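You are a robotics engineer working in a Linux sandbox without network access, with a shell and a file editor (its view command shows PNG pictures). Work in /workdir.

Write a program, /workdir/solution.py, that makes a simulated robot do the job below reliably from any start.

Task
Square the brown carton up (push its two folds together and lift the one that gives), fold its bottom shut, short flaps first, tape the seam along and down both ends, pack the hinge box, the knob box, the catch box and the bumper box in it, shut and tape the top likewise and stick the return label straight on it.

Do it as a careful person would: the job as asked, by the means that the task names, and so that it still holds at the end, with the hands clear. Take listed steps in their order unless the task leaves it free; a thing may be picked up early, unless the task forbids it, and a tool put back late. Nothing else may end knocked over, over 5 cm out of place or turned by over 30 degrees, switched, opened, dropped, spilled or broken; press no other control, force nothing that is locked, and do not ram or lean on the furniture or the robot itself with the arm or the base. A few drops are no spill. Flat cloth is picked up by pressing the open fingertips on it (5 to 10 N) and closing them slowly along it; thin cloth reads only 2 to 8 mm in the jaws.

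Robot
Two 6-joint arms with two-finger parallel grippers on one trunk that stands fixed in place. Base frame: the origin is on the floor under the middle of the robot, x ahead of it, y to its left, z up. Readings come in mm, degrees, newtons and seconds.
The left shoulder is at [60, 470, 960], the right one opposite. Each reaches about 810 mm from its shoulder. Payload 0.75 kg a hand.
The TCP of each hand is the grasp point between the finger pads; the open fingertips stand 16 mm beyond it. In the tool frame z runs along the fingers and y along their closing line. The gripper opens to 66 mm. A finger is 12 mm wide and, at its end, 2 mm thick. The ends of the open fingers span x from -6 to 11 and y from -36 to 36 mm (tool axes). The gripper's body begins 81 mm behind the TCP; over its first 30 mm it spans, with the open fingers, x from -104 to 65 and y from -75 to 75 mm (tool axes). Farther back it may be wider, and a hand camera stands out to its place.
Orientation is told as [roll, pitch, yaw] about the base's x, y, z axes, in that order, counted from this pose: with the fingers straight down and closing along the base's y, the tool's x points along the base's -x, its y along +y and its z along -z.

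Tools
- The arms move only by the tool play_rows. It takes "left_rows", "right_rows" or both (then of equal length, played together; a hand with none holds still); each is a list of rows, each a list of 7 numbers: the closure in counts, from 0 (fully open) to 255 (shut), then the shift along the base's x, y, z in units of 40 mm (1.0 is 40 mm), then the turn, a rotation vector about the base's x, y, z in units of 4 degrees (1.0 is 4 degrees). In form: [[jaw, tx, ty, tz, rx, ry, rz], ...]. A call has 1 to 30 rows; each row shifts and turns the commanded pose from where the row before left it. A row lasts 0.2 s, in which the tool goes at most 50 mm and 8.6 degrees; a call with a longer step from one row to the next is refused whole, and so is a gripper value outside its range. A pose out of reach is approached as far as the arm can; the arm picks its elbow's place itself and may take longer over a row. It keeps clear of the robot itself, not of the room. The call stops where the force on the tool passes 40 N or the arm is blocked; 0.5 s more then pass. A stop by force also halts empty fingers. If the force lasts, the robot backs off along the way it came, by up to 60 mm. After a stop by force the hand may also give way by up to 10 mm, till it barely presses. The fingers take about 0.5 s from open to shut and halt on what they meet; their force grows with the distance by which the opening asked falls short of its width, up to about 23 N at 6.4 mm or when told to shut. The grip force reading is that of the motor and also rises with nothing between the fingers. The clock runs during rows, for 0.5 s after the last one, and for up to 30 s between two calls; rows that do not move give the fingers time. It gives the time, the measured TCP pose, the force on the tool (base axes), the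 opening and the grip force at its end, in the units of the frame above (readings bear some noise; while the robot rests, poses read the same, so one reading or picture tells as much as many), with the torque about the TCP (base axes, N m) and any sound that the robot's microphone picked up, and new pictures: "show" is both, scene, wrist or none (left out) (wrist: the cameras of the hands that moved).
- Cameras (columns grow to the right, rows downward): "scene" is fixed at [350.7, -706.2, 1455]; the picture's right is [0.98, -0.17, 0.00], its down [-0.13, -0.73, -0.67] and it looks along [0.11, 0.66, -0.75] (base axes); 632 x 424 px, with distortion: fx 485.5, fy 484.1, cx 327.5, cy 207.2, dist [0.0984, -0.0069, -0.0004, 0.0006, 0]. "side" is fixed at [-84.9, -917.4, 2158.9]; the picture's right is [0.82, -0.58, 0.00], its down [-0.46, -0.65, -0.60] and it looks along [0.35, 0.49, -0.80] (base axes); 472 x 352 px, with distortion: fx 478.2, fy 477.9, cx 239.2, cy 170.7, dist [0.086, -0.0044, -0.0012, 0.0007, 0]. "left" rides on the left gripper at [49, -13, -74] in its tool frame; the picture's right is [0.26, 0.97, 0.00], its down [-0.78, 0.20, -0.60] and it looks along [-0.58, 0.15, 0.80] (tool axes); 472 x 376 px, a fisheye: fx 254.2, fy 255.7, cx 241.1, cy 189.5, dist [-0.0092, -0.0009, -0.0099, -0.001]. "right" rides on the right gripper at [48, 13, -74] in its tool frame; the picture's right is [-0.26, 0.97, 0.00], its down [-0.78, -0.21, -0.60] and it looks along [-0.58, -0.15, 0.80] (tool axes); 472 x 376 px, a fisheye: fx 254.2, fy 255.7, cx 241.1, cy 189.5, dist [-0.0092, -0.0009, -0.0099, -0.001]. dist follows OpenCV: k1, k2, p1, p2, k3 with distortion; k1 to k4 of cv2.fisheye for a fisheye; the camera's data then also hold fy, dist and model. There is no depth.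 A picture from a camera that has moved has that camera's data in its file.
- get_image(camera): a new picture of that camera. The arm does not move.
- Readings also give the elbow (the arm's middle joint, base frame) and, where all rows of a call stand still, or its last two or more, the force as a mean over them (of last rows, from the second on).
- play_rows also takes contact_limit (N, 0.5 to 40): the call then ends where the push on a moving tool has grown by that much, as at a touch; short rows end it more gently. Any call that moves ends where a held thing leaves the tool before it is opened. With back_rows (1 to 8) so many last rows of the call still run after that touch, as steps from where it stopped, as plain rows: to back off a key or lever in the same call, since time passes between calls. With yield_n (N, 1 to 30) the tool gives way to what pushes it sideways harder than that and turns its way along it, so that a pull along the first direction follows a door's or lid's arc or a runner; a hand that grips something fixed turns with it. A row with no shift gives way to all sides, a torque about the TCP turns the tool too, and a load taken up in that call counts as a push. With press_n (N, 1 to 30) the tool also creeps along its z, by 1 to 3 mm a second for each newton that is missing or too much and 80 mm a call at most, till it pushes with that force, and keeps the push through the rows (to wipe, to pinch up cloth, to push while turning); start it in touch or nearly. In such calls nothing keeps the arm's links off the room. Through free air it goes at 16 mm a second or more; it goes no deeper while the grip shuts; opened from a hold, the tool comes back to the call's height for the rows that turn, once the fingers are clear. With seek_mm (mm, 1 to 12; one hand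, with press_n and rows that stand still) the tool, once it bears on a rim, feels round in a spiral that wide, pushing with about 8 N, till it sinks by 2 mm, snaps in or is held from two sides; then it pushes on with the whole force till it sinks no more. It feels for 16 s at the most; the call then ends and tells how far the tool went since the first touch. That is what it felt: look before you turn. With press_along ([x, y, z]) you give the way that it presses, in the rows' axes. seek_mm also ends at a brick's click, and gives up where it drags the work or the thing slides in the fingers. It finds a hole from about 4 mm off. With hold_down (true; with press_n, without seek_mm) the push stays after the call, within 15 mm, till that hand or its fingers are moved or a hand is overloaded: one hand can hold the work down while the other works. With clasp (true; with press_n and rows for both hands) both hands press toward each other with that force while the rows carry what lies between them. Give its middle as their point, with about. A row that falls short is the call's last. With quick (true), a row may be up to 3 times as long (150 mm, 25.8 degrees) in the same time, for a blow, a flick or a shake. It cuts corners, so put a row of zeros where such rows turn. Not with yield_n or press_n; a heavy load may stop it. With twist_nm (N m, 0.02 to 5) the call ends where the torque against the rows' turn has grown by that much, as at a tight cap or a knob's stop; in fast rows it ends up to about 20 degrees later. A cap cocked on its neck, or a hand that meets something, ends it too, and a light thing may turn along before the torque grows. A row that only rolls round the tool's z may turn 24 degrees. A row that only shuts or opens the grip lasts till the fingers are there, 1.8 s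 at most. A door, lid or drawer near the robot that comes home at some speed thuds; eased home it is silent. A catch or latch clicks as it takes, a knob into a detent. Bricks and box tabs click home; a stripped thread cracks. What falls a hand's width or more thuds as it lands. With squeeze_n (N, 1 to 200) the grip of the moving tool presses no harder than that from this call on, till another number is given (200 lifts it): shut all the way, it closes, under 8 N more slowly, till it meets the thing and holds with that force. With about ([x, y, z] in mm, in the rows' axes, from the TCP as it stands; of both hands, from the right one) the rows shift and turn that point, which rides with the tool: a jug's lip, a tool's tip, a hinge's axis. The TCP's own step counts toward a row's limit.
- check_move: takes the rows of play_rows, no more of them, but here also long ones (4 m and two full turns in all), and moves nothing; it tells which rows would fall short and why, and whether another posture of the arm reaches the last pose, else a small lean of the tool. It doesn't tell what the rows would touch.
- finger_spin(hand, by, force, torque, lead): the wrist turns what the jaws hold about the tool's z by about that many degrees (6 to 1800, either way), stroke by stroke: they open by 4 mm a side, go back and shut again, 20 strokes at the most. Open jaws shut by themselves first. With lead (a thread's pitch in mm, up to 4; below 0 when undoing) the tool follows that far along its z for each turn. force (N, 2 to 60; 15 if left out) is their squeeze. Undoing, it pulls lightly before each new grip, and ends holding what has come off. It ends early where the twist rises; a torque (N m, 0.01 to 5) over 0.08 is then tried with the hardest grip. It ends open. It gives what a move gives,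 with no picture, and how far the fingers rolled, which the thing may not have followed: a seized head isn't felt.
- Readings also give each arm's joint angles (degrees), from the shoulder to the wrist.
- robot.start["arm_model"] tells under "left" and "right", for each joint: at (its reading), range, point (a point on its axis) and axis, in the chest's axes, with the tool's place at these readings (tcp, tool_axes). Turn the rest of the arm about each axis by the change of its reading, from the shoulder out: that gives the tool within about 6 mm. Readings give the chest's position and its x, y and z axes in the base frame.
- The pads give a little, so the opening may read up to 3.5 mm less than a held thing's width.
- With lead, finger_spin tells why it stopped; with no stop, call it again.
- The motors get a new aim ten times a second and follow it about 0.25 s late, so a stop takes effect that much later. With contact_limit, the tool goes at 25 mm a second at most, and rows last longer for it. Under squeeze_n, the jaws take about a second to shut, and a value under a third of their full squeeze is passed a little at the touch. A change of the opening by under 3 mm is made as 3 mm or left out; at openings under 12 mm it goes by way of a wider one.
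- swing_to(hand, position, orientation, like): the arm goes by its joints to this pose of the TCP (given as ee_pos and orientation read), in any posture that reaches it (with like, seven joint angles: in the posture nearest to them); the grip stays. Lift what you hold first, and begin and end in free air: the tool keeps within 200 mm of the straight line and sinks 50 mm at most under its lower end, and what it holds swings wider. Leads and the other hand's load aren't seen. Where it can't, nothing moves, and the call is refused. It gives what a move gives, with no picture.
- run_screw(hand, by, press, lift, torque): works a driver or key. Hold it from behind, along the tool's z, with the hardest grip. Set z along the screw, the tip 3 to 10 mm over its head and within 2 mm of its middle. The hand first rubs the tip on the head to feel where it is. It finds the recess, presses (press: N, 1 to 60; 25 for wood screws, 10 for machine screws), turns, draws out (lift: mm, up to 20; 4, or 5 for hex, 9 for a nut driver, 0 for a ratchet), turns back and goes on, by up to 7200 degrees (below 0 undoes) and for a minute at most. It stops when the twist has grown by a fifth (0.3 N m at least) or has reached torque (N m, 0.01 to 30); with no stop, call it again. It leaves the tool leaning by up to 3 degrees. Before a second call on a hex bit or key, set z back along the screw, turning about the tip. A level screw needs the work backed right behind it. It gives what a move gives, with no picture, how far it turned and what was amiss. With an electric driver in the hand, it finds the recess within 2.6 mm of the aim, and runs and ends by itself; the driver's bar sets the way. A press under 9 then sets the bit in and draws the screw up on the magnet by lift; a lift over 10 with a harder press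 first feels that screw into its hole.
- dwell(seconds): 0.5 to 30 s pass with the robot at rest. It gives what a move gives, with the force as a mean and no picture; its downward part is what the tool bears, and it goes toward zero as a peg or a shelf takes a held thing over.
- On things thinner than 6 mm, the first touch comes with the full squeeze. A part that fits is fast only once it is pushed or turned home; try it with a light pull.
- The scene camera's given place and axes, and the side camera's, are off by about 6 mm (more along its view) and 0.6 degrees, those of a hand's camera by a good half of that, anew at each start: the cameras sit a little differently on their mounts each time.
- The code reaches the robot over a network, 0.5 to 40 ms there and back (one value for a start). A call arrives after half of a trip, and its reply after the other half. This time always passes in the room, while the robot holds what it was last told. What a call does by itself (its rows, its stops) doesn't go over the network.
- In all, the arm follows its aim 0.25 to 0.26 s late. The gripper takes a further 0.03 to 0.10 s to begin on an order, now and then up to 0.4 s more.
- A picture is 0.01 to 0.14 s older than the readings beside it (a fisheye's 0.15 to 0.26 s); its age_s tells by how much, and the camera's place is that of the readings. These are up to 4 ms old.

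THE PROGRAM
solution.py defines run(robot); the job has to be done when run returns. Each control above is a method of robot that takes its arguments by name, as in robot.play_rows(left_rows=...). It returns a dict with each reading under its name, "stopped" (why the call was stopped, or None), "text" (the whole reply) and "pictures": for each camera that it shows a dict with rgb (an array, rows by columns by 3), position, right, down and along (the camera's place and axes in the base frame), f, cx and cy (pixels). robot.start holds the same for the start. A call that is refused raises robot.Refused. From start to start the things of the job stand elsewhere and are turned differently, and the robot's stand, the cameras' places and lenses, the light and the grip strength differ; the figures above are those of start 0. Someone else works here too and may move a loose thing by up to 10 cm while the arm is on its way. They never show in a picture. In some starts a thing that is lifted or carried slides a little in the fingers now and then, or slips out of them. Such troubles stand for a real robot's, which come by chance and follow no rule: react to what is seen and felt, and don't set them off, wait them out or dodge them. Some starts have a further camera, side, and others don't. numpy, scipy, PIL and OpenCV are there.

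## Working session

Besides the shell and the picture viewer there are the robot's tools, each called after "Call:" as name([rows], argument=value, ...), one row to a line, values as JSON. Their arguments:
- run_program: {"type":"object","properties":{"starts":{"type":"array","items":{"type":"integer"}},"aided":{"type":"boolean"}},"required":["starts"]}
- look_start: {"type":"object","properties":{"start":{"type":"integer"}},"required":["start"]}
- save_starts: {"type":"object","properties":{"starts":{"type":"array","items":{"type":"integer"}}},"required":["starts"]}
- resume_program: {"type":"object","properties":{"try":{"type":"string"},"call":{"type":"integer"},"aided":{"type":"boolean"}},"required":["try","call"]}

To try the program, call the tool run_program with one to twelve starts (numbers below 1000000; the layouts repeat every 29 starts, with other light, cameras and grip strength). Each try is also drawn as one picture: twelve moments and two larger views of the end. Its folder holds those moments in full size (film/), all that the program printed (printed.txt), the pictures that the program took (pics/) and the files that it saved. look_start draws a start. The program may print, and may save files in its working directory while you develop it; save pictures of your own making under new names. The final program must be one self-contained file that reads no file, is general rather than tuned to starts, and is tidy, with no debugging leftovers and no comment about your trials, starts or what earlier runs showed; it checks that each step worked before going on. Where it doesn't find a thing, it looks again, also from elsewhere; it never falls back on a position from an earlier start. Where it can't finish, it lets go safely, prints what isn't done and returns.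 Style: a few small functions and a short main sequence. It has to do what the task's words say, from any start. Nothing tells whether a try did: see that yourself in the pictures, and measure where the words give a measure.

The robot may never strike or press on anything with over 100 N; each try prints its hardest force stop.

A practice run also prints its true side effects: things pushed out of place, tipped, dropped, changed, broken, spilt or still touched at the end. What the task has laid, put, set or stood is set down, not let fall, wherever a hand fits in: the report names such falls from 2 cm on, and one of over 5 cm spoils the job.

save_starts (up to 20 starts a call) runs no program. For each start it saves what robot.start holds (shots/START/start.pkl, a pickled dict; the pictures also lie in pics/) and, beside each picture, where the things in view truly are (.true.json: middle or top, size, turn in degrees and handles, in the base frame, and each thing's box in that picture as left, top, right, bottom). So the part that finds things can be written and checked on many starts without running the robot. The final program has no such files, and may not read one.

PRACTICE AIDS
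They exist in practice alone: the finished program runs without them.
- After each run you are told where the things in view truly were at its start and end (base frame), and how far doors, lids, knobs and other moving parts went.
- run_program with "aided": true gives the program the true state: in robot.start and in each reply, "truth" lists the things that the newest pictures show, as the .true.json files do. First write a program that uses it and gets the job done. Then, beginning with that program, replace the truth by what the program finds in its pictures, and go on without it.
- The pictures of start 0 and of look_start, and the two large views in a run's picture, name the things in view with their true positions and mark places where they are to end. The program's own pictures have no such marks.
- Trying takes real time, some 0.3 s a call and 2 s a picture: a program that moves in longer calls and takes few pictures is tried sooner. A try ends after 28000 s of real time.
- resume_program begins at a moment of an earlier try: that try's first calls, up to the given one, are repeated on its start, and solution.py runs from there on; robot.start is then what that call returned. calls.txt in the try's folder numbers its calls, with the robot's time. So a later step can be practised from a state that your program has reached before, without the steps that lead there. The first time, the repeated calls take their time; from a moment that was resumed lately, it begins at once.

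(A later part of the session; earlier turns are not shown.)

```bash
cd /workdir; ls; ls s d e src exp; wc -l s/* d/*; cat s/1geo.py
```

```text
P
P1
P2
P3
P4
__pycache__
base.py
d
e
exp
geo.py
last.sh
last_old.sh
mk.sh
mont.py
pics
runs
s
shots
solution.py
src
start0
t_a.py
t_cal.py
t_cal2.py
t_cal3.py
t_cl.py
t_cl2.py
t_col.py
t_col2.py
t_fit.py
t_gun.py
t_id.py
t_id2.py
t_js.py
t_k.py
t_kin.py
t_kp.py
t_kp2.py
t_lag.py
t_lay.py
t_lay2.py
t_p1.py
t_p2.py
t_pack.py
t_pack2.py
t_s1.py
t_s2.py
t_shape.py
t_st.py
t_tape.py
t_tape2.py
t_truth.py
t_v1.py
t_view.py
v
vis.py
d:
dev.py
hooks.py

e:
a1.py
a2.py
a3.py

exp:
c1.py
e1.py
e2.py
e3.py
e4.py
e5.py
e6.py
e7.py
e8.py
e9.py
f1.py
g1.py
g10.py
g11.py
g2.py
g3.py
g4.py
g5.py
g6.py
g7.py
g8.py
g9.py
h1.py
h10.py
h2.py
h3.py
h4.py
h5.py
h6.py
h7.py
h8.py
h9.py
id.py
p1.py
p2.py
t1.py
t2.py
t3.py

s:
1geo.py
2see.py
3rig.py
4job.py
5boxes.py
6carton.py

src:
core.py
dev.py
lib.py
lib_old.py
see.py
  177 s/1geo.py
  230 s/2see.py
  129 s/3rig.py
   98 s/4job.py
  137 s/5boxes.py
   35 s/6carton.py
   74 d/dev.py
   44 d/hooks.py
  924 total
"""Erects, packs, tapes and labels the carton. Millimetres, degrees and newtons, in the base frame."""
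import cv2
import numpy as np
from scipy.linalg import block_diag
from scipy.spatial.transform import Rotation

TABLE = 740.0
UP = np.array([0.0, 0.0, 1.0])
SHOULDER = {"left": np.array([60.0, 470.0, 960.0]), "right": np.array([60.0, -470.0, 960.0])}
STIFFNESS = np.array([78.0, 250, 227, 38, 70, 10])  # N m per radian, from the waist to the wrist
TIP = 16.0
OPEN, SHUT = 0, 255
BOXES = {"catch": (70, 44, 28), "bumper": (60, 40, 24), "hinge": (92, 50, 30), "knob": (78, 52, 40)}
BOX_PAINTS = {"catch": ("red", "white"), "bumper": ("yellow", "grass", "white"), "hinge": ("blue", "white"), "knob": ("green", "white")}
FOOTPRINT = np.array([(s, w, 0) for s in np.linspace(-0.5, 0.5, 7) for w in np.linspace(-0.5, 0.5, 5)])


class Failed(Exception):
    pass


# ---------------------------------------------------------------- geometry

def vec(*v):
    return np.array(v, float)


def unit(v):
    return np.asarray(v, float) / np.linalg.norm(v)


def sin(deg):
    return np.sin(np.radians(deg))


def cos(deg):
    return np.cos(np.radians(deg))


def heading(deg):
    return vec(cos(deg), sin(deg), 0)


def bearing(v):
    return float(np.degrees(np.arctan2(v[1], v[0])))


def wrap(deg, about=0.0, period=360.0):
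    return (deg - about + period / 2) % period - period / 2 + about


def spun(degrees):
    return cv2.Rodrigues(np.radians(degrees))[0]


def turn(axis, deg):
    return spun(unit(axis) * deg)


def rotvec(R):
    return Rotation.from_matrix(R).as_rotvec(degrees=True)


def tool(azimuth, tilt, roll=0.0):
    """Tool axes: the fingers lean from straight down by tilt towards azimuth, then roll about themselves."""
    return turn(UP, azimuth) @ turn((0, 1, 0), -tilt) @ np.diag([-1.0, 1, -1]) @ turn(UP, roll)


def at_tip(point, R, *jaw, aside=0.0):
    """The way point that puts the fingertips at a point; with aside, the upper fingertip that far from the middle (lower, if negative)."""
    return (point - TIP * R[:, 2] - np.sign(R[2, 1]) * aside * R[:, 1], R, *jaw)


def jaw_for(width):
    return int(round(SHUT * (1 - width / 66)))


class Frame:
    """A place on the table, and the size of what stands there. Its coordinates are s along u, w along v and z above the table."""

    def __init__(self, x, y, yaw, size=(0, 0, 0)):
        self.c, self.yaw, self.u, self.v = vec(x, y, TABLE), yaw, heading(yaw), heading(yaw + 90)
        self.pose, self.size = vec(x, y, yaw), vec(*size)

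    def at(self, s, w, z):
        return self.c + s * self.u + w * self.v + z * UP

    def of(self, p):
        return (p - self.c) @ np.array([self.u, self.v, UP]).T

    def moved(self, s, w, size=None):
        return Frame(*self.at(s, w, 0)[:2], self.yaw, self.size if size is None else size)

    def footprint(self):
        return self.c + FOOTPRINT * self.size @ np.array([self.u, self.v, UP])


def clearance(points, things):
    """How far the points keep from the nearest of some things; negative inside one."""
    gaps = [(abs(F.of(points)) - F.size * (0.5, 0.5, 1)).max(1).min() for F in things]
    return min(gaps, default=99)


# ---------------------------------------------------------------- the arm

def joints(side, p, R):
    """Waist, shoulder, elbow, forearm roll, wrist bend and wrist roll for a TCP pose; the arm is straight if it is too far."""
    w = p - 200 * R[:, 2] - SHOULDER[side]
    d = np.clip(np.linalg.norm(w), 60, 605.8)
    upper = np.degrees(np.arctan2(np.hypot(w[0], w[1]), w[2]) - np.arccos((305.9 ** 2 + d * d - 300 ** 2) / (2 * 305.9 * d)))
    fore = upper + 180 - np.degrees(np.arccos((305.9 ** 2 + 300 ** 2 - d * d) / (2 * 305.9 * 300)))
    M = tool(bearing(w), 180 - fore).T @ R
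    return vec(bearing(w), upper - 11.3, fore - upper + 11.3, bearing(M[:, 2]), bearing((M[2, 2], np.hypot(*M[:2, 2]))), bearing((-M[2, 0], M[2, 1])))


def posed(side, q):
    """The TCP pose for these joint angles."""
    out, upper, fore = heading(q[0]), q[1] + 11.3, q[1] + q[2]
    wrist = SHOULDER[side] + 305.9 * (sin(upper) * out + cos(upper) * UP) + 300 * (sin(fore) * out + cos(fore) * UP)
    R = tool(q[0], 180 - fore) @ turn(UP, q[3]) @ turn((0, 1, 0), q[4]) @ turn(UP, q[5])
    return wrist + 200 * R[:, 2], R


def nudged(side, p, R, change):
    """The pose after the joints have turned a little."""
    q = joints(side, p, R)
    after, R = posed(side, q + change)
    return p + after - posed(side, q)[0], R


def pushing(side, pose, force, point=None):
    """The way point at which the soft joints, held at the pose, push with this force at a point (the fingertips, if left out)."""
    p, R = pose[:2]
    lever = TIP * UP if point is None else (point - p) @ R
    ways = np.array([q + Q @ lever - p - R @ lever for q, Q in (nudged(side, p, R, e) for e in np.eye(6))])
    return (*nudged(side, p, R, ways @ force * 3.283 / STIFFNESS), *pose[2:])


def slack(side, p, R, *_):
    """The least that a pose leaves of the joints' ranges, the arm's reach and the way to its stand; negative where it can't be had."""
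    q, reach = joints(side, p, R)[1:], 604 - np.linalg.norm(p - 200 * R[:, 2] - SHOULDER[side])
    stand = (p + BODY @ R.T - (195, 1e4, 855)).max(1).min()
    return min(*(q - (-99, -99, -168, 12, -168)), *((68, 175, 168, 122, 168) - q), reach, stand)


def ease(side, path):
    """The least slack along a path; negative where the wrist would have to flip."""
    flips = np.abs(np.diff([joints(side, *w[:2]) for w in path], axis=0)).max(initial=0) > 170
    return min(-50 if flips else 99, *(slack(side, *w) for w in path))


def lattice(x, y, z):
    return np.stack(np.meshgrid(*(np.linspace(a, b, 2 + int((b - a) / 14)) for a, b in (x, y, z))), -1).reshape(-1, 3)


# Points of the hand behind its fingers, in tool axes: finger roots, rail, both cameras and wrist.
BODY = np.vstack([lattice((-37, 20), (-60, 60), (-75, -52)), lattice((-22, 22), (-75, 75), (-100, -75)), lattice((45, 65), (-26, 26), (-92, -72)),
                  lattice((-104, -55), (-21, 21), (-125, -80)), lattice((-28, 28), (-35, 35), (-215, -100))])
FINGERS = np.array([(x, side * (33 + thick * share), z) for z, thick in ((16, 2), (4, 7), (-8, 13), (-20, 18), (-35, 25))
                    for x in (-7, 11) for side in (-1, 1) for share in (0, 1)], float)
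HAND = np.vstack([BODY, FINGERS])


def above(p, R, floor):
    """The pose, raised if need be till all of the hand is that high above the table."""
    return p + max(0, TABLE + floor - p[2] - (HAND @ R[2]).min()) * UP, R


def within_reach(side, p, R):
    """The pose, drawn towards the shoulder if it would stretch the arm."""
    w = p - 200 * R[:, 2] - SHOULDER[side]
    excess = np.hypot(*w[:2]) - np.sqrt(max(598 ** 2 - w[2] ** 2, 0))
    return p - max(excess, 0) * heading(bearing(w)), R


def cloud(p, R, *_):
    return p + HAND @ R.T
```

```bash
cd /workdir; cat s/2see.py s/3rig.py
```

```text
# ---------------------------------------------------------------- pictures

# Each paint's typical log(red / green) and log(blue / green), once the picture is balanced on the table's colour.
PAINTS = {"table": [(-.29, 0), (-.21, -.01)], "dark": [(0, 0), (-.06, .08), (.05, -.09)], "card": [(.19, -.28), (.26, -.41)],
          "orange": [(.4, -.53), (.42, -.8)], "yellow": [(.21, -.95), (.18, -.68)], "red": [(.7, -.08)], "blue": [(-.4, .42), (-.22, .3)],
          "green": [(-.47, -.35), (-.28, -.2)], "grass": [(0, -.33), (-.03, -.6), (-.04, -.82), (.08, -.48)], "white": []}
CAMERAS = ("left", "right", "scene", "side")


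class Calibration:
    """For each camera, the error of its mounting (shift, turn) and the zero errors of the six joints that carry it."""

    def __init__(self):
        self.errors, self.balance = np.zeros((4, 12)), {}
        on_hand, fixed = [2.5] * 3 + [0.3] * 3 + [1, 0.8, 1, 2.5, 2, 2.5], [5] * 3 + [0.5] * 3 + [1] * 6
        self.trust = np.diag(vec(*on_hand * 2, *fixed * 2) ** -2)

    def of(self, camera):
        return self.errors[CAMERAS.index(camera)]


def paint_map(rgb, camera, balances):
    """The index of each pixel's paint."""
    level = np.log(cv2.GaussianBlur(rgb, (0, 0), 0.7) + 4)
    tone = np.dstack([level[..., 0] - level[..., 1], level[..., 2] - level[..., 1], level.mean(-1)])
    table = tone[(tone[..., 0] < -0.17) & (abs(tone[..., 1]) < 0.16) & (tone[..., 2] > 3.8)]
    if len(table) > 6000:
        balances[camera] = np.median(table, axis=0) + (0.29, 0, 0)
    tone -= balances.get(camera, vec(0, 0, 4.7))
    kinds, samples = zip(*[(i, s) for i, paint in enumerate(PAINTS.values()) for s in paint])
    paint = np.uint8(kinds)[np.argmin([(tone[..., 0] - a) ** 2 + (tone[..., 1] - b) ** 2 for a, b in samples], axis=0)]
    paint[(paint == 1) & (tone[..., 2] > 0.05)] = len(PAINTS) - 1
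    paint[rgb.max(-1) < 22] = 1
    return paint


class View:
    """A picture and its camera, which is fixed or rides on a hand whose pose was read."""

    def __init__(self, camera, data, calibration, read=None):
        self.camera, self.data, self.calibration, self.read = camera, data, calibration, read
        self.rgb = np.float32(data["rgb"])
        self.paint = paint_map(self.rgb, camera, calibration.balance)
        p, R = read or (np.zeros(3), np.eye(3))
        self.mount = (data["position"] - p) @ R, R.T @ np.column_stack([data[k] for k in ("right", "down", "along")])

    def shows(self, paints, hiding=("dark",)):
        """1 where the picture has one of the paints, 0 where something may hide them, else -1."""
        return np.float32([1 if name in paints else 0 if name in hiding else -1 for name in PAINTS])[self.paint]

    def place(self, errors=None):
        errors = self.calibration.of(self.camera) if errors is None else errors
        p, R = nudged(self.camera, *self.read, errors[6:]) if self.read else (np.zeros(3), np.eye(3))
        return p + R @ (self.mount[0] + errors[:3]), R @ self.mount[1] @ spun(errors[3:6])

    def pixels(self, points, errors=None):
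        origin, axes = self.place(errors)
        x, y, z = np.moveaxis((points - origin) @ axes, -1, 0)
        k = self.data["dist"]
        if self.data["model"] == "fisheye":
            r = np.hypot(x, y) + 1e-9
            angle = np.arctan2(r, z)
            scale = angle / r * np.polyval([*k[3::-1], 1], np.minimum(angle, 1.2) ** 2)
        else:
            z = np.maximum(z, 1)
            scale = np.polyval([k[4], k[1], k[0], 1], np.minimum((x * x + y * y) / z / z, 1.5)) / z
        return np.stack([self.data["f"] * x * scale + self.data["cx"], self.data["fy"] * y * scale + self.data["cy"]], -1)


def sample(image, pixels, smooth=cv2.INTER_NEAREST):
    return cv2.remap(image, np.float32(pixels), None, smooth)


def rim(faces, count=12):
    """Points round each four-cornered face."""
    return faces[:, :, None] + (np.arange(count) + 0.5)[:, None] / count * (np.roll(faces, -1, 1) - faces)[:, :, None]


def cover(view, pixels):
    mask = np.zeros(view.paint.shape, np.uint8)
    for face in pixels:
        cv2.fillPoly(mask, [np.int32(8 * np.clip(face.reshape(-1, 2), -3000, 3000))], 1, shift=3)
    return mask


def match(view, evidence, pixels, reach):
    """The points of a thing's outline that have an edge of the picture within reach: their numbers, normals, edge places and
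    weights. Last, how much outline lies on an edge, and how much is in plain sight."""
    mask, along = cover(view, pixels), np.gradient(pixels, axis=2).reshape(-1, 2)
    pixels, step = pixels.reshape(-1, 2), np.linalg.norm(along, axis=1)
    normal = along[:, ::-1] * (1, -1) / (step[:, None] + 1e-9)
    outward = np.diff(np.int8(sample(mask, pixels[:, None] + vec(2.5, -2.5)[:, None] * normal[:, None])))[:, 0]
    which = np.flatnonzero(outward * (pixels > 4).all(1) * (pixels < vec(*mask.shape[::-1]) - 5).all(1))
    if not len(which):
        return which, normal[which], pixels[which], step[which], np.zeros(2)
    normal, offsets = normal[which] * outward[which, None], np.arange(-reach - 4.0, reach + 5)
    lines = pixels[which, None] + offsets[:, None] * normal[:, None]
    seen = sample(evidence, lines)
    edge = cv2.filter2D(seen, -1, vec(1, 1, 1, 0, 0, 0, -1, -1, -1)[None] / 6) > 0.8
    nearest = offsets[np.argmin(np.where(edge, abs(offsets), 99), axis=1)]
    slope = np.linalg.norm(np.gradient(sample(view.rgb, lines, cv2.INTER_LINEAR), axis=1), axis=2)
    weight = slope ** 4 * edge * (abs(offsets - nearest[:, None]) < 4) + 1e-9
    shift, found, share = weight @ offsets / weight.sum(1), edge.any(1), np.minimum(step[which], 12) / 12
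    agrees = found & (abs(shift) < 2.5)
    plain = agrees | (seen[:, [reach, -reach - 1]] != 0).all(1)
    return which[found], normal[found], (pixels[which] + shift[:, None] * normal)[found], share[found], vec(share @ agrees, share @ plain)


def slopes_of(view, outlines, errors, found):
    """How far each matched point misses its edge, and how that changes with the shape's parameters and the camera's errors."""
    which, normal, edges = found[:3]
    miss = lambda points, errors: ((view.pixels(points.reshape(-1, 3)[which], errors) - edges) * normal).sum(1)
    base = miss(outlines[0], errors)
    changed = [miss(points, errors) for points in outlines[1:]] + [miss(outlines[0], errors + 0.01 * e) for e in np.eye(12)]
    return base, (np.array(changed) - base).T / 0.01


class Fit:
    """A shape's parameters, fitted to its outline in some views together with the calibration and a little play in each view."""

    def __init__(self, shape, guess, doubt, views, evidence, reaches=(30, 22, 14, 8, 5, 5)):
        self.calibration, n = views[0].calibration, len(guess)
        prior = np.r_[guess, self.calibration.errors.ravel(), np.zeros(6 * len(views))]
        trust = block_diag(np.diag((vec(*doubt) + 1e-3) ** -2), self.calibration.trust, np.diag(np.tile([1.0] * 3 + [16] * 3, len(views))))
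        spread = np.zeros((len(views), 12, len(prior)))
        for i, view in enumerate(views):
            spread[i, :, n + 12 * CAMERAS.index(view.camera):][:, :12] = np.eye(12)
            spread[i, :6, n + 48 + 6 * i:][:, :6] = np.eye(6)
        x = prior.copy()
        for reach in reaches:
            outlines = [rim(shape(*x[:n] + 0.01 * e)) for e in np.eye(n + 1, n, -1)]
            found = [match(view, seen, view.pixels(outlines[0], to @ x), reach) for view, seen, to in zip(views, evidence, spread)]
            parts = [slopes_of(view, outlines, to @ x, f) for view, to, f in zip(views, spread, found)]
            slopes = np.vstack([s @ np.vstack([np.eye(n, len(x)), to]) for (_, s), to in zip(parts, spread)])
            base, share, step = np.concatenate([b for b, _ in parts]), np.concatenate([f[3] for f in found]), np.zeros(len(x))
            for _ in range(6):
                weighted = slopes.T * share / 6 / (1 + ((base + slopes @ step) / (0.3 * reach)) ** 2) ** 2
                step = -np.linalg.solve(weighted @ slopes + trust, weighted @ base + trust @ (x - prior))
            x += step
        covariance = np.linalg.inv(weighted @ slopes + trust)
        self.values, self.doubt = x[:n], np.sqrt(np.diag(covariance))[:n]
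        self.errors, self.covariance = x[n:n + 48].reshape(4, 12), covariance[n:n + 48, n:n + 48]
        self.agreed, self.plain = sum(f[4] for f in found)
        self.score, self.share = 2 * self.agreed - self.plain, self.agreed / (self.plain + 1)

    def learn(self):
        self.calibration.errors, self.calibration.trust = self.errors, np.linalg.inv(self.covariance)


def scan(shape, guess, span, turns, views, evidence, cell=5):
    """Likely poses of a shape, best first: its shadow as cast from each camera is slid over that picture's plan of the table."""
    faces = shape(*guess)
    level, half = faces[..., 2].mean(), int(1.6 * abs(faces[..., :2] - guess[:2]).max() / cell) + 4
    steps = cell * np.arange(-(span // cell) - half, span // cell + half + 1)
    grid = np.dstack(np.broadcast_arrays(guess[0] + steps, guess[1] + steps[:, None], level))
    plans, found = [sample(seen, view.pixels(grid)) for view, seen in zip(views, evidence)], []
    for by in turns:
        pose, score = guess + by * np.eye(len(guess))[2], 0
        faces = shape(*pose)
        for view, plan in zip(views, plans):
            eye, mask = view.place()[0], np.zeros((2 * half + 1,) * 2, np.float32)
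            shadow = eye + (faces - eye) * (eye[2] - level) / np.maximum(eye[2] - faces[..., 2:], 20)
            for face in (shadow[..., :2] - guess[:2]) / cell + half:
                cv2.fillPoly(mask, [np.int32(8 * face)], 1, shift=3)
            score = score + cv2.matchTemplate(plan, 2 * mask - cv2.dilate(mask, np.ones((7, 7))), cv2.TM_CCORR)
        _, best, _, place = cv2.minMaxLoc(score)
        pose[:2] += cell * (vec(*place) - span // cell)
        found.append((best, pose))
    return [pose for _, pose in sorted(found, key=lambda f: -f[0])]


def find(shape, paints, guess, views, span, turns, doubt=(), hiding=("dark",), reaches=(14, 10, 7, 5, 5), tries=2):
    """The best fit of a shape of these paints within span of the guess."""
    starts = scan(shape, vec(*guess), span, turns, views, [view.shows(paints[:1], (*hiding, *paints)) for view in views])
    evidence = [view.shows(paints, hiding) for view in views]
    return max((Fit(shape, pose, (30, 30, 20, *doubt), views, evidence, reaches) for pose in starts[:tries]), key=lambda fit: fit.score)


# ---------------------------------------------------------------- the things' shapes

def block(F, s, w, z):
    """The six faces of a block that spans these ranges in a frame."""
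    corners = np.array([F.at(a, b, c) for a in s for b in w for c in z])
    return corners[[[0, 1, 3, 2], [4, 5, 7, 6], [0, 1, 5, 4], [2, 3, 7, 6], [0, 2, 6, 4], [1, 3, 7, 5]]]


def box_shape(length, width, height):
    return lambda x, y, yaw, z=0.0: block(Frame(x, y, yaw), (-length / 2, length / 2), (-width / 2, width / 2), (z, z + height))


def flat_carton(x, y, yaw):
    F = Frame(x, y, yaw)
    return np.concatenate([block(F, (-186, 35), (-127, 127), (0, 4)), block(F, (35, 186), (-123, 123), (2, 6)),
                           block(F, (-186, -35), (-123, 123), (6, 10)), block(F, (-35, 186), (-127, 127), (9, 12.5))])


def lying_carton(x, y, yaw, angle, bottom):
    """The carton on its front wall, with its short walls raised by an angle and its bottom end at w = bottom."""
    F = Frame(x, y, yaw)
    ring = [(-113 + 226 * i + 155 * k * cos(angle), 157 * k * sin(angle)) for i, k in ((0, 0), (1, 0), (1, 1), (0, 1))]
    walls = [[F.at(s, w, z) for (s, z), w in ((a, bottom), (b, bottom), (b, 126), (a, 126))] for a, b in zip(ring, ring[1:] + ring[:1])]
    return np.array(walls + [[F.at(s, bottom, z) for s, z in ring]] * int(bottom > -100))


def upright_carton(x, y, yaw, skew, top, near, far, ends):
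    """The carton with the rim of its walls at the height top, and its upper flaps folded in by these angles."""
    F = Frame(x, y, yaw)
    F.v = heading(yaw + 90 + skew)
    faces = [*block(F, (-113.5, 113.5), (-78.5, 78.5), (0, top))]
    for side, angle in ((-1, near), (1, far)):
        w, z = side * (77.5 - 76 * sin(angle)), top + 1 + 76 * cos(angle)
        faces.append([F.at(-110, side * 77.5, top), F.at(110, side * 77.5, top), F.at(110, w, z), F.at(-110, w, z)])
        s, z = side * (112.5 - 76 * sin(ends)), top - 3 + 76 * cos(ends)
        faces.append([F.at(side * 112.5, -74, top - 3), F.at(side * 112.5, 74, top - 3), F.at(s, 74, z), F.at(s, -74, z)])
    return np.array(faces)


def label_shape(x, y, yaw):
    return block(Frame(x, y, yaw), (-38, 38), (-57, 57), (75, 75))[5:]


# The tape gun's blue handle and hub, from the middle of its roller, in the axes that it has lying on the table.
GUN = np.concatenate([block(Frame(0, 0, 0), (-296.5, -166.5), (23, 43.6), (-15.5, 13.5)) - TABLE * UP,
                      [[(38 * cos(a + b) - 107, 38 * sin(a + b) + 59.5, 24) for b in (0, 30, 180, 210)] for a in range(0, 180, 30)]])


def lying_gun(x, y, yaw):
    return Frame(x, y, yaw).at(141.5, -51, 30) + GUN @ turn(UP, yaw).T


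# ---------------------------------------------------------------- moving and looking

class Hand:
    """One arm: its pose as read, the reading aimed at, and the command that should bring that reading about."""

    def __init__(self, name, calibration):
        self.name, self.calibration, self.jaw = name, calibration, OPEN

    def corrected(self, p, R, sign=1):
        return nudged(self.name, p, R, sign * self.calibration.of(self.name)[6:])

    @property
    def pose(self):
        return self.corrected(*self.reading)

    @property
    def aim(self):
        return self.corrected(*self.target)

    def tip(self, aside=0.0):
        p, R = self.pose
        return p + TIP * R[:, 2] + np.sign(R[2, 1]) * aside * R[:, 1]

    def read(self, reply, anew):
        R = Rotation.from_euler("xyz", reply[self.name + "_orientation"], degrees=True).as_matrix() @ tool(0, 0)
        self.reading, self.width = (vec(*reply[self.name + "_ee_pos"]), R), reply[self.name + "_gripper_width"]
        self.force = vec(*reply[self.name + "_contact_force"])
        if anew:
            self.target, self.drift = self.reading, np.zeros(3)
            self.command = self.lead(*self.aim, self.jaw)

    def trim(self):
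        """In free air, what the hand is off its aim goes into the next command."""
        self.command = (self.command[0] + self.reading[0] - self.target[0], *self.command[1:])

    def lead(self, p, R, jaw):
        """Makes the pose the hand's aim, and gives the command that allows for the joints' errors, sag and friction."""
        before, self.target, self.jaw = joints(self.name, *self.target), self.corrected(p, R, -1), jaw
        q = joints(self.name, *self.target)
        self.drift = np.clip(self.drift + (q - before)[:3] / 0.15, -1, 1)
        load = 6.6 * sin(q[1] + 11.3) + 4.0 * sin(q[1] + q[2])
        extra = vec(0.1, 0.28 + 0.06 * load, 0.42) * self.drift - vec(0, 0.25 + 0.11 * load, 0.45)
        return (*nudged(self.name, *self.target, np.r_[extra, 0, 0, 0]), jaw)


def split(poses, goals, length, angle):
    """Steps from the poses to the goals, as many for every hand, within a length, an angle and what shoulder and elbow do with ease."""
    n = 1
    for h in goals:
        (p, R), (p1, R1) = poses[h][:2], goals[h][:2]
        a, b = joints(h.name, p, R), joints(h.name, p1, R1)
        n = int(np.ceil(max(n, np.linalg.norm(p1 - p) / length, np.linalg.norm(rotvec(R1 @ R.T)) / angle,
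                            abs(b[1] - a[1]) / np.interp(b[1], (25, 55), (7, 4)), abs(b[2] - a[2]) / 9)))
    between = lambda a, b, k: (a[0] + k * (b[0] - a[0]), spun(k * rotvec(b[1] @ a[1].T)) @ a[1], b[2])
    return [{h: between(poses[h], goals[h], k / n) for h in goals} for k in range(1, n + 1)]


def flight(hand, goal, floor):
    """Way points that rise, cross joint by joint with all of the hand above the floor height, and come down on the goal."""
    lifted = lambda pose: within_reach(hand.name, *above(*pose[:2], floor))
    a, b = (joints(hand.name, *lifted(pose)) for pose in (hand.aim, goal))
    way = [lifted(posed(hand.name, a + (b - a) * k)) for k in np.linspace(0, 1, 7)]
    return way[:1] + [(*pose, *goal[2:]) for pose in way[1:]] + [goal]


class Rig:
    """The two arms and the cameras."""

    def __init__(self, robot):
        self.robot, self.calibration = robot, Calibration()
        self.left, self.right = self.hands = Hand("left", self.calibration), Hand("right", self.calibration)
        self.note(robot.start, True)
        self.first = [self.view(*item) for item in robot.start["pictures"].items()]
        self.fixed = [view.camera for view in self.first if not view.read]

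    def note(self, reply, anew=False):
        for hand in self.hands:
            hand.read(reply, anew)

    def view(self, camera, data):
        return View(camera, data, self.calibration, {hand.name: hand.reading for hand in self.hands}.get(camera))

    def look(self, *cameras):
        return [self.view(name, self.robot.get_image(camera=name)["pictures"][name]) for name in cameras]

    def move(self, paths, speed=150.0, spin=35.0, rest=0, **options):
        """The hands go through their way points (TCP, axes[, jaw]) together."""
        paths = {h: [path] if isinstance(path, tuple) else path for h, path in paths.items()}
        steps = [{h: h.command for h in paths}]
        for i in range(max(map(len, paths.values()))):
            goals = {h: (*path[min(i, len(path) - 1)], h.jaw)[:3] for h, path in paths.items()}
            for step in split({h: h.aim for h in paths}, goals, 0.2 * speed, 0.2 * spin):
                steps += split(steps[-1], {h: h.lead(*step[h]) for h in paths}, 49.0, 8.4)
        steps += steps[-1:] * rest
        for first in range(0, len(steps) - 1, 30):
            part, rows = steps[first:first + 31], {}
            for h in paths:
                poses, h.command = [step[h] for step in part], part[-1][h]
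                rows[h.name + "_rows"] = [[int(b[2]), *((b[0] - a[0]) / 40).tolist(), *(rotvec(b[1] @ a[1].T) / 4).tolist()]
                                          for a, b in zip(poses, poses[1:])]
            reply = self.robot.play_rows(**rows, **options)
            stop = reply["stopped"] or ("out of reach" if "out of reach" in reply["text"] else None)
            self.note(reply, bool(stop))
            if stop:
                raise Failed(f"a move was stopped: {stop}")

    def fly(self, goals, floor=195):
        """The hands cross to poses in free air and come to rest there."""
        self.move({h: flight(h, goal, floor) for h, goal in goals.items()}, speed=220, spin=42, rest=2)
        for hand in goals:
            hand.trim()

    def shift(self, hand, by, **options):
        p, R = hand.aim
        self.move({hand: (p + by, R)}, **options)

    def grip(self, hand, jaw, rest=2, **options):
        self.move({hand: (*hand.aim, jaw)}, rest=rest, **options)

    def wait(self, seconds):
        self.note(self.robot.dwell(seconds=seconds))


def gaze(target, distance, azimuth, tilt, roll=0.0):
    """The hand's pose that has a target well in view of its camera, beside the fingers."""
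    R = tool(azimuth, tilt, roll)
    return target - R @ vec(48 - distance * sin(15), 0, distance * cos(15) - 74), R
```

```bash
cd /workdir; cat s/4job.py s/5boxes.py s/6carton.py
```

```text
# ---------------------------------------------------------------- finding the things

# Pairs of looks at the table, for the left and the right hand: target x and y, distance, azimuth, tilt and roll.
SURVEY = [((600, 170, 340, -25, 12, 0), (450, 0, 380, 65, 32, -20)), ((430, 200, 360, -5, 15, -30), (440, -170, 360, 40, 8, 35)),
          ((430, -20, 370, -85, 22, -35), (470, -330, 380, -20, 20, -35)), ((440, -160, 380, -45, 32, 20), (520, -520, 400, -5, 0, 0))]
HOME = {"left": (vec(340, 300, 1020), tool(-35, 15)), "right": (vec(340, -380, 1020), tool(35, 15))}


class Job(Rig):
    """The robot, and what is known of the things on the table."""

    def __init__(self, robot):
        super().__init__(robot)
        self.boxes, self.carton, self.gun, self.feeder, self.table = {}, None, None, None, None

    def things(self, *but):
        return [F for F in (*self.boxes.values(), self.carton, self.gun, self.feeder) if F not in but]

    def inside(self, points):
        """How far the points keep from the table's edge."""
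        return min(cv2.pointPolygonTest(self.table, tuple(p[:2]), True) for p in points)

    def park(self, *hands):
        away = {h: (*HOME[h.name], OPEN) for h in hands if np.linalg.norm(h.aim[0] - HOME[h.name][0]) > 5}
        if away:
            self.fly(away)

    def look_round(self, aside=0.0):
        views = []
        for pair in SURVEY:
            self.fly({h: (*above(*gaze(vec(x, y + aside, TABLE), *rest), 195), OPEN) for h, (x, y, *rest) in zip(self.hands, pair)})
            views += self.look("left", "right")
        return views + self.look(*self.fixed)


def sure(fit, share=0.7, least=15):
    return fit.share > share and fit.agreed > least


def find_flat(views, near=None):
    guess, span = ((450, -250, -85), 300) if near is None else (near.pose, 130)
    fit = find(flat_carton, ["card"], guess, views, span, range(-45, 46, 10), reaches=(40, 30, 22, 14, 8, 5, 5))
    if sure(fit, 0.75, 80):
        fit.learn()
        return Frame(*fit.values, (372, 254, 13))


def find_box(name, views, near=None):
    """A box as it lies: on its bottom or, after a fall, on a side or an end."""
    length, width, height = BOXES[name]
    guess, span = ((450, 60, 0), 340) if near is None else (near.pose, 130)
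    best = None
    for size in ((length, width, height), (length, height, width), (width, height, length)):
        fit = find(box_shape(*size), BOX_PAINTS[name], guess, views, span, range(0, 180, 20))
        if best is None or fit.score > best[0].score:
            best = fit, size
        if sure(fit, 0.85):
            break
    if sure(best[0]):
        if len(views) > 2:
            best[0].learn()
        return Frame(*best[0].values, best[1])


def find_gun(views, near=None):
    guess, span = ((500, -560, 15), 260) if near is None else (near.pose, 130)
    fit = find(lying_gun, ["blue"], guess, views, span, range(-72, 73, 12))
    if sure(fit):
        return Frame(*fit.values, (307, 125, 58))


def find_feeder(views, near=None):
    guess, span = ((600, 170, -90), 260) if near is None else (near.moved(0, -26).pose, 130)
    fit = find(label_shape, ["white"], guess, views, span, range(-45, 46, 15), hiding=())
    if sure(fit, 0.3, 20):
        return Frame(*fit.values).moved(0, 26, (120, 122, 75))


def find_table(views):
    """The outline of the table's top."""
    grid = np.dstack([*np.mgrid[150:800:5, -900:600:5], np.full((130, 300), TABLE)])
    seen = sum(sample(view.shows(["table"]), view.pixels(grid)) > 0 for view in views)
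    return cv2.convexHull(np.float32(grid[cv2.morphologyEx(np.uint8(seen > 1), cv2.MORPH_OPEN, np.ones((7, 7))) > 0][:, :2]))


def survey(job):
    """Looks the table over with both hands, which also calibrates them, till everything is found."""
    for aside in (0, 60, -60):
        views = job.look_round(aside) + [view for view in job.first if view.read and not aside]
        job.carton = find_flat(views)
        job.boxes = {name: find_box(name, views) for name in BOXES}
        job.carton, job.gun, job.feeder = find_flat(views, job.carton), find_gun(views), find_feeder(views)
        if None not in job.things():
            job.table = find_table(views)
            return
    raise Failed("not all things were found on the table")


# ---------------------------------------------------------------- carrying boxes

def grasp(box, flip, tilt, lean=0.0, ahead=0.0, floor=0.0):
    """The hand astride a box, which it takes across its width near the top, with the fingers tilted along its length."""
    way, height = heading(box.yaw + flip), max(box.size[2] - 17, 7 + 0.3 * abs(lean))
    return at_tip(box.at(0, 0, floor + height) + (ahead + 14 * sin(tilt)) * way, turn(way, lean) @ tool(box.yaw + flip, tilt))


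def raised(pose, by):
    return (pose[0] + by * UP, *pose[1:])


def drawn_back(pose, by):
    return (pose[0] - by * pose[1][:, 2], *pose[1:])


def merit(hand, pose, things):
    """How easy a pose is for the arm, and how clear of the table and the things."""
    points = cloud(*pose)
    return 2 * min(slack(hand.name, *pose), 10) + min(clearance(points, things), points[:len(BODY), 2].min() - TABLE, 12)


def free_places(job, name):
    """The best free places for a box on the left part of the table, with their worth."""
    box = job.boxes[name]
    others = [F.moved(0, 0, F.size + (0, 30, 0)) for F in job.things(box)]

    def worth(F):
        points = F.moved(0, 0, F.size + (0, 10, 0)).footprint()
        least = points[:, 1].min()
        wish = 2 * min(least - 130, 0) + 0.03 * min(least, 230) - 0.01 * F.c[0] + 3 * abs(F.u[1])
        return 2 * min(clearance(points, others), 8) + 2 * min(job.inside(points[[0, 4, -5, -1]]) - 8, 0) + wish
    places = [Frame(x, y, yaw, box.size) for x in range(290, 590, 15) for y in range(160, 360, 10) for yaw in (-90, -45, 0)]
    return sorted(((worth(F), F) for F in places), key=lambda place: -place[0])[:40]


def plan_carry(job, name, places):
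    """The merit of the left hand's best way to carry a box to one of the places, that place, and the grasps at both ends."""
    hand, box, things = job.left, job.boxes[name], job.things(job.boxes[name])
    holds = [(flip, tilt, lean) for flip in (0, 180) for tilt in (0, 12, 24, 36) for lean in (0, -8, 8)]
    holds = sorted(((merit(hand, grasp(box, *h), things) - 0.1 * h[1] - 0.4 * abs(h[2]), h) for h in holds), key=lambda h: -h[0])[:5]
    plans = [(first + worth + merit(hand, grasp(F, flip, *h[1:]), things), F, grasp(box, *h), grasp(F, flip, *h[1:]))
             for first, h in holds for worth, F in places for flip in (0, 180)]
    return max(plans, key=lambda plan: plan[0])


def hover(job, hand, pose, floor):
    """Brings the hand to where its camera sees what it would grasp at this pose, and gives that picture."""
    job.fly({hand: (*within_reach(hand.name, *above(*drawn_back(pose, 135), 75)), OPEN)}, floor)
    return job.look(hand.name)


def search(job, finder):
    """Looks for a thing that isn't where it was."""
    for aside in (0, 60):
        found = finder(job.look_round(aside))
        if found:
            job.park(*job.hands)
            return found
    raise Failed("a thing is no longer to be found")


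def holding(hand, width):
    return width - 7 < hand.width < width + 4


def pick_box(job, hand, name, pose_for, floor):
    """Looks at a box from above its grasp, and takes it. False if it lies elsewhere or wasn't caught."""
    before = job.boxes[name]
    box = find_box(name, hover(job, hand, pose_for(before), floor), before)
    job.boxes[name] = box or search(job, lambda views: find_box(name, views))
    if not box or np.linalg.norm(box.c - before.c) > 25 or abs(wrap(box.yaw - before.yaw, 0, 180)) > 15 or any(box.size != before.size):
        return False
    pose = pose_for(Frame(*box.pose[:2], wrap(box.yaw, before.yaw, 180), box.size))
    job.move({hand: within_reach(hand.name, *raised(pose, 45))}, rest=1)
    hand.trim()
    job.move({hand: pose}, speed=70)
    job.grip(hand, SHUT)
    if not holding(hand, box.size[1]):
        job.grip(hand, OPEN)
    job.move({hand: within_reach(hand.name, *raised(pose, 65))}, speed=100)
    return holding(hand, box.size[1])


def carry(job, name, places):
    """The left hand takes a box to one of the places, which a function gives."""
    hand = job.left
    job.park(job.right)
    for _ in range(8):
        before = job.boxes[name]
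        _, place, taken, put = plan_carry(job, name, places())
        follow = lambda F: (F.at(*before.of(taken[0])), turn(UP, F.yaw - before.yaw) @ taken[1])
        if slack("left", *taken) < 6:
            draw_nearer(job, name)
        elif pick_box(job, hand, name, follow, 90 + job.carton.size[2]):
            job.fly({hand: within_reach(hand.name, *raised(put, 55))}, 105)
            if holding(hand, before.size[1]):
                job.move({hand: raised(put, -1)}, speed=70)
                job.grip(hand, OPEN)
                job.move({hand: within_reach(hand.name, *raised(put, 50))})
                job.boxes[name] = place
                return
    raise Failed(f"the {name} box could not be moved")


def drag(job, point, by, force):
    """Presses the fingertips of the nearer hand on a point of a thing, and slides it over the table."""
    hand = min(job.hands, key=lambda h: max(np.linalg.norm(p - SHOULDER[h.name]) for p in (point, point + by)))
    job.park(*set(job.hands) - {hand})
    ways = [[at_tip(p, tool(bearing(point - SHOULDER[hand.name]), tilt), SHUT) for p in (point, point + by)] for tilt in (0, 12, 24, 36, 46)]
    start, end = max(ways, key=lambda way: min(ease(hand.name, way), 12))
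    job.fly({hand: raised(start, 35)}, 110)
    job.move({hand: [start, pushing(hand.name, start, -force * UP), pushing(hand.name, end, force * (0.4 * unit(by) - UP)), end, raised(end, 35)]}, speed=60)


def draw_nearer(job, name):
    """Slides a box along a free way towards the left arm."""
    box = job.boxes[name]
    after = lambda by: Frame(*(box.pose + by), box.size)
    room = lambda by: min(clearance(after(k * by).footprint(), job.things(box)) for k in (0.3, 0.6, 1, 1.2))
    by = max((90 * heading(a) for a in range(60, 220, 10)), key=lambda by: min(room(by), 15) + min(job.inside([box.c + by]), 70)
             - 0.2 * np.linalg.norm(box.c + by - SHOULDER["left"]))
    drag(job, box.at(0, 0, box.size[2]), by, 4)
    job.park(*job.hands)
    job.fly({job.left: gaze(box.c + by, 380, bearing(box.c + by - SHOULDER["left"]), 30)})
    job.boxes[name] = find_box(name, job.look("left"), after(by)) or search(job, lambda views: find_box(name, views))


def make_room(job):
    """Moves the boxes that lie where the carton is handled to the left, the easiest first."""
    for _ in BOXES:
        names = [name for name, box in job.boxes.items() if box.footprint()[:, 1].min() < 120]
        if names:
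            name = max(names, key=lambda n: plan_carry(job, n, free_places(job, n))[0] + 0.02 * job.boxes[n].c[1])
            carry(job, name, lambda: free_places(job, name))


# ---------------------------------------------------------------- squaring the carton

def wedging(F, lean):
    """The left fingers before the flat carton's near edge, shut to a wedge that slips between its two layers."""
    return at_tip(F.at(-60, -137, 0), tool(F.yaw + 90, 43, 90) @ turn((0, 1, 0), -lean), SHUT)


def lifting(F, twist, tilt, roll):
    """The right hand's lower finger beside the right fold, and then on the arc that this fold makes."""
    points = [(201, 0)] + [(33 + 142 * cos(a), 2 + 142 * sin(a)) for a in (12, 25, 40, 55, 70, 85, 100, 115, 125, 135)]
    return [at_tip(F.at(s, -62, z), tool(F.yaw + 180 - twist, tilt, roll), OPEN, aside=-33) for s, z in points]


def plan_square(job, F):
    """The merit of squaring the carton at this place, and the best ways for both hands."""
    things = job.things(job.carton)
    left = max((min(merit(job.left, wedging(F, lean), things), 2 * slack("left", *raised(wedging(F, lean), -8))) - 0.1 * abs(lean - 20), lean)
               for lean in (10, 20, 30, 40))
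    ways = [(lifting(F, twist, tilt, roll), 0.1 * abs(twist - 20) + 0.2 * abs(tilt - 40)) for twist in (20, 40, 0) for tilt in (40, 32) for roll in (90, -90)]
    right = max(((min(merit(job.right, way[0], things), 12 + 2 * ease("right", way[::5])) - cost, way) for way, cost in ways), key=lambda w: w[0])
    room = clearance(F.moved(-30, 0, F.size + (60, 0, 0)).footprint(), things)
    firm = min(job.inside([F.at(-60, -137, 0), F.at(201, -62, 0)]), 635 - F.footprint()[:, 0].max())
    return min(left[0], right[0], 20 + room, 15 + firm), wedging(F, left[1]), right[1]


def best_shift(job):
    """The least shift that brings the flat carton to where it can be squared with ease."""
    F, best = job.carton, (-np.inf, None)
    for by in sorted((vec(x, y, 0) for x in range(-90, 151, 15) for y in range(-90, 271, 15)), key=np.linalg.norm):
        cost = 0.02 * np.linalg.norm(by) + 3 * any(by)
        if 24 - cost > best[0]:
            best = max(best, (min(plan_square(job, Frame(*(F.pose + by), F.size))[0], 24) - cost, by), key=lambda b: b[0])
    return best[1]
```

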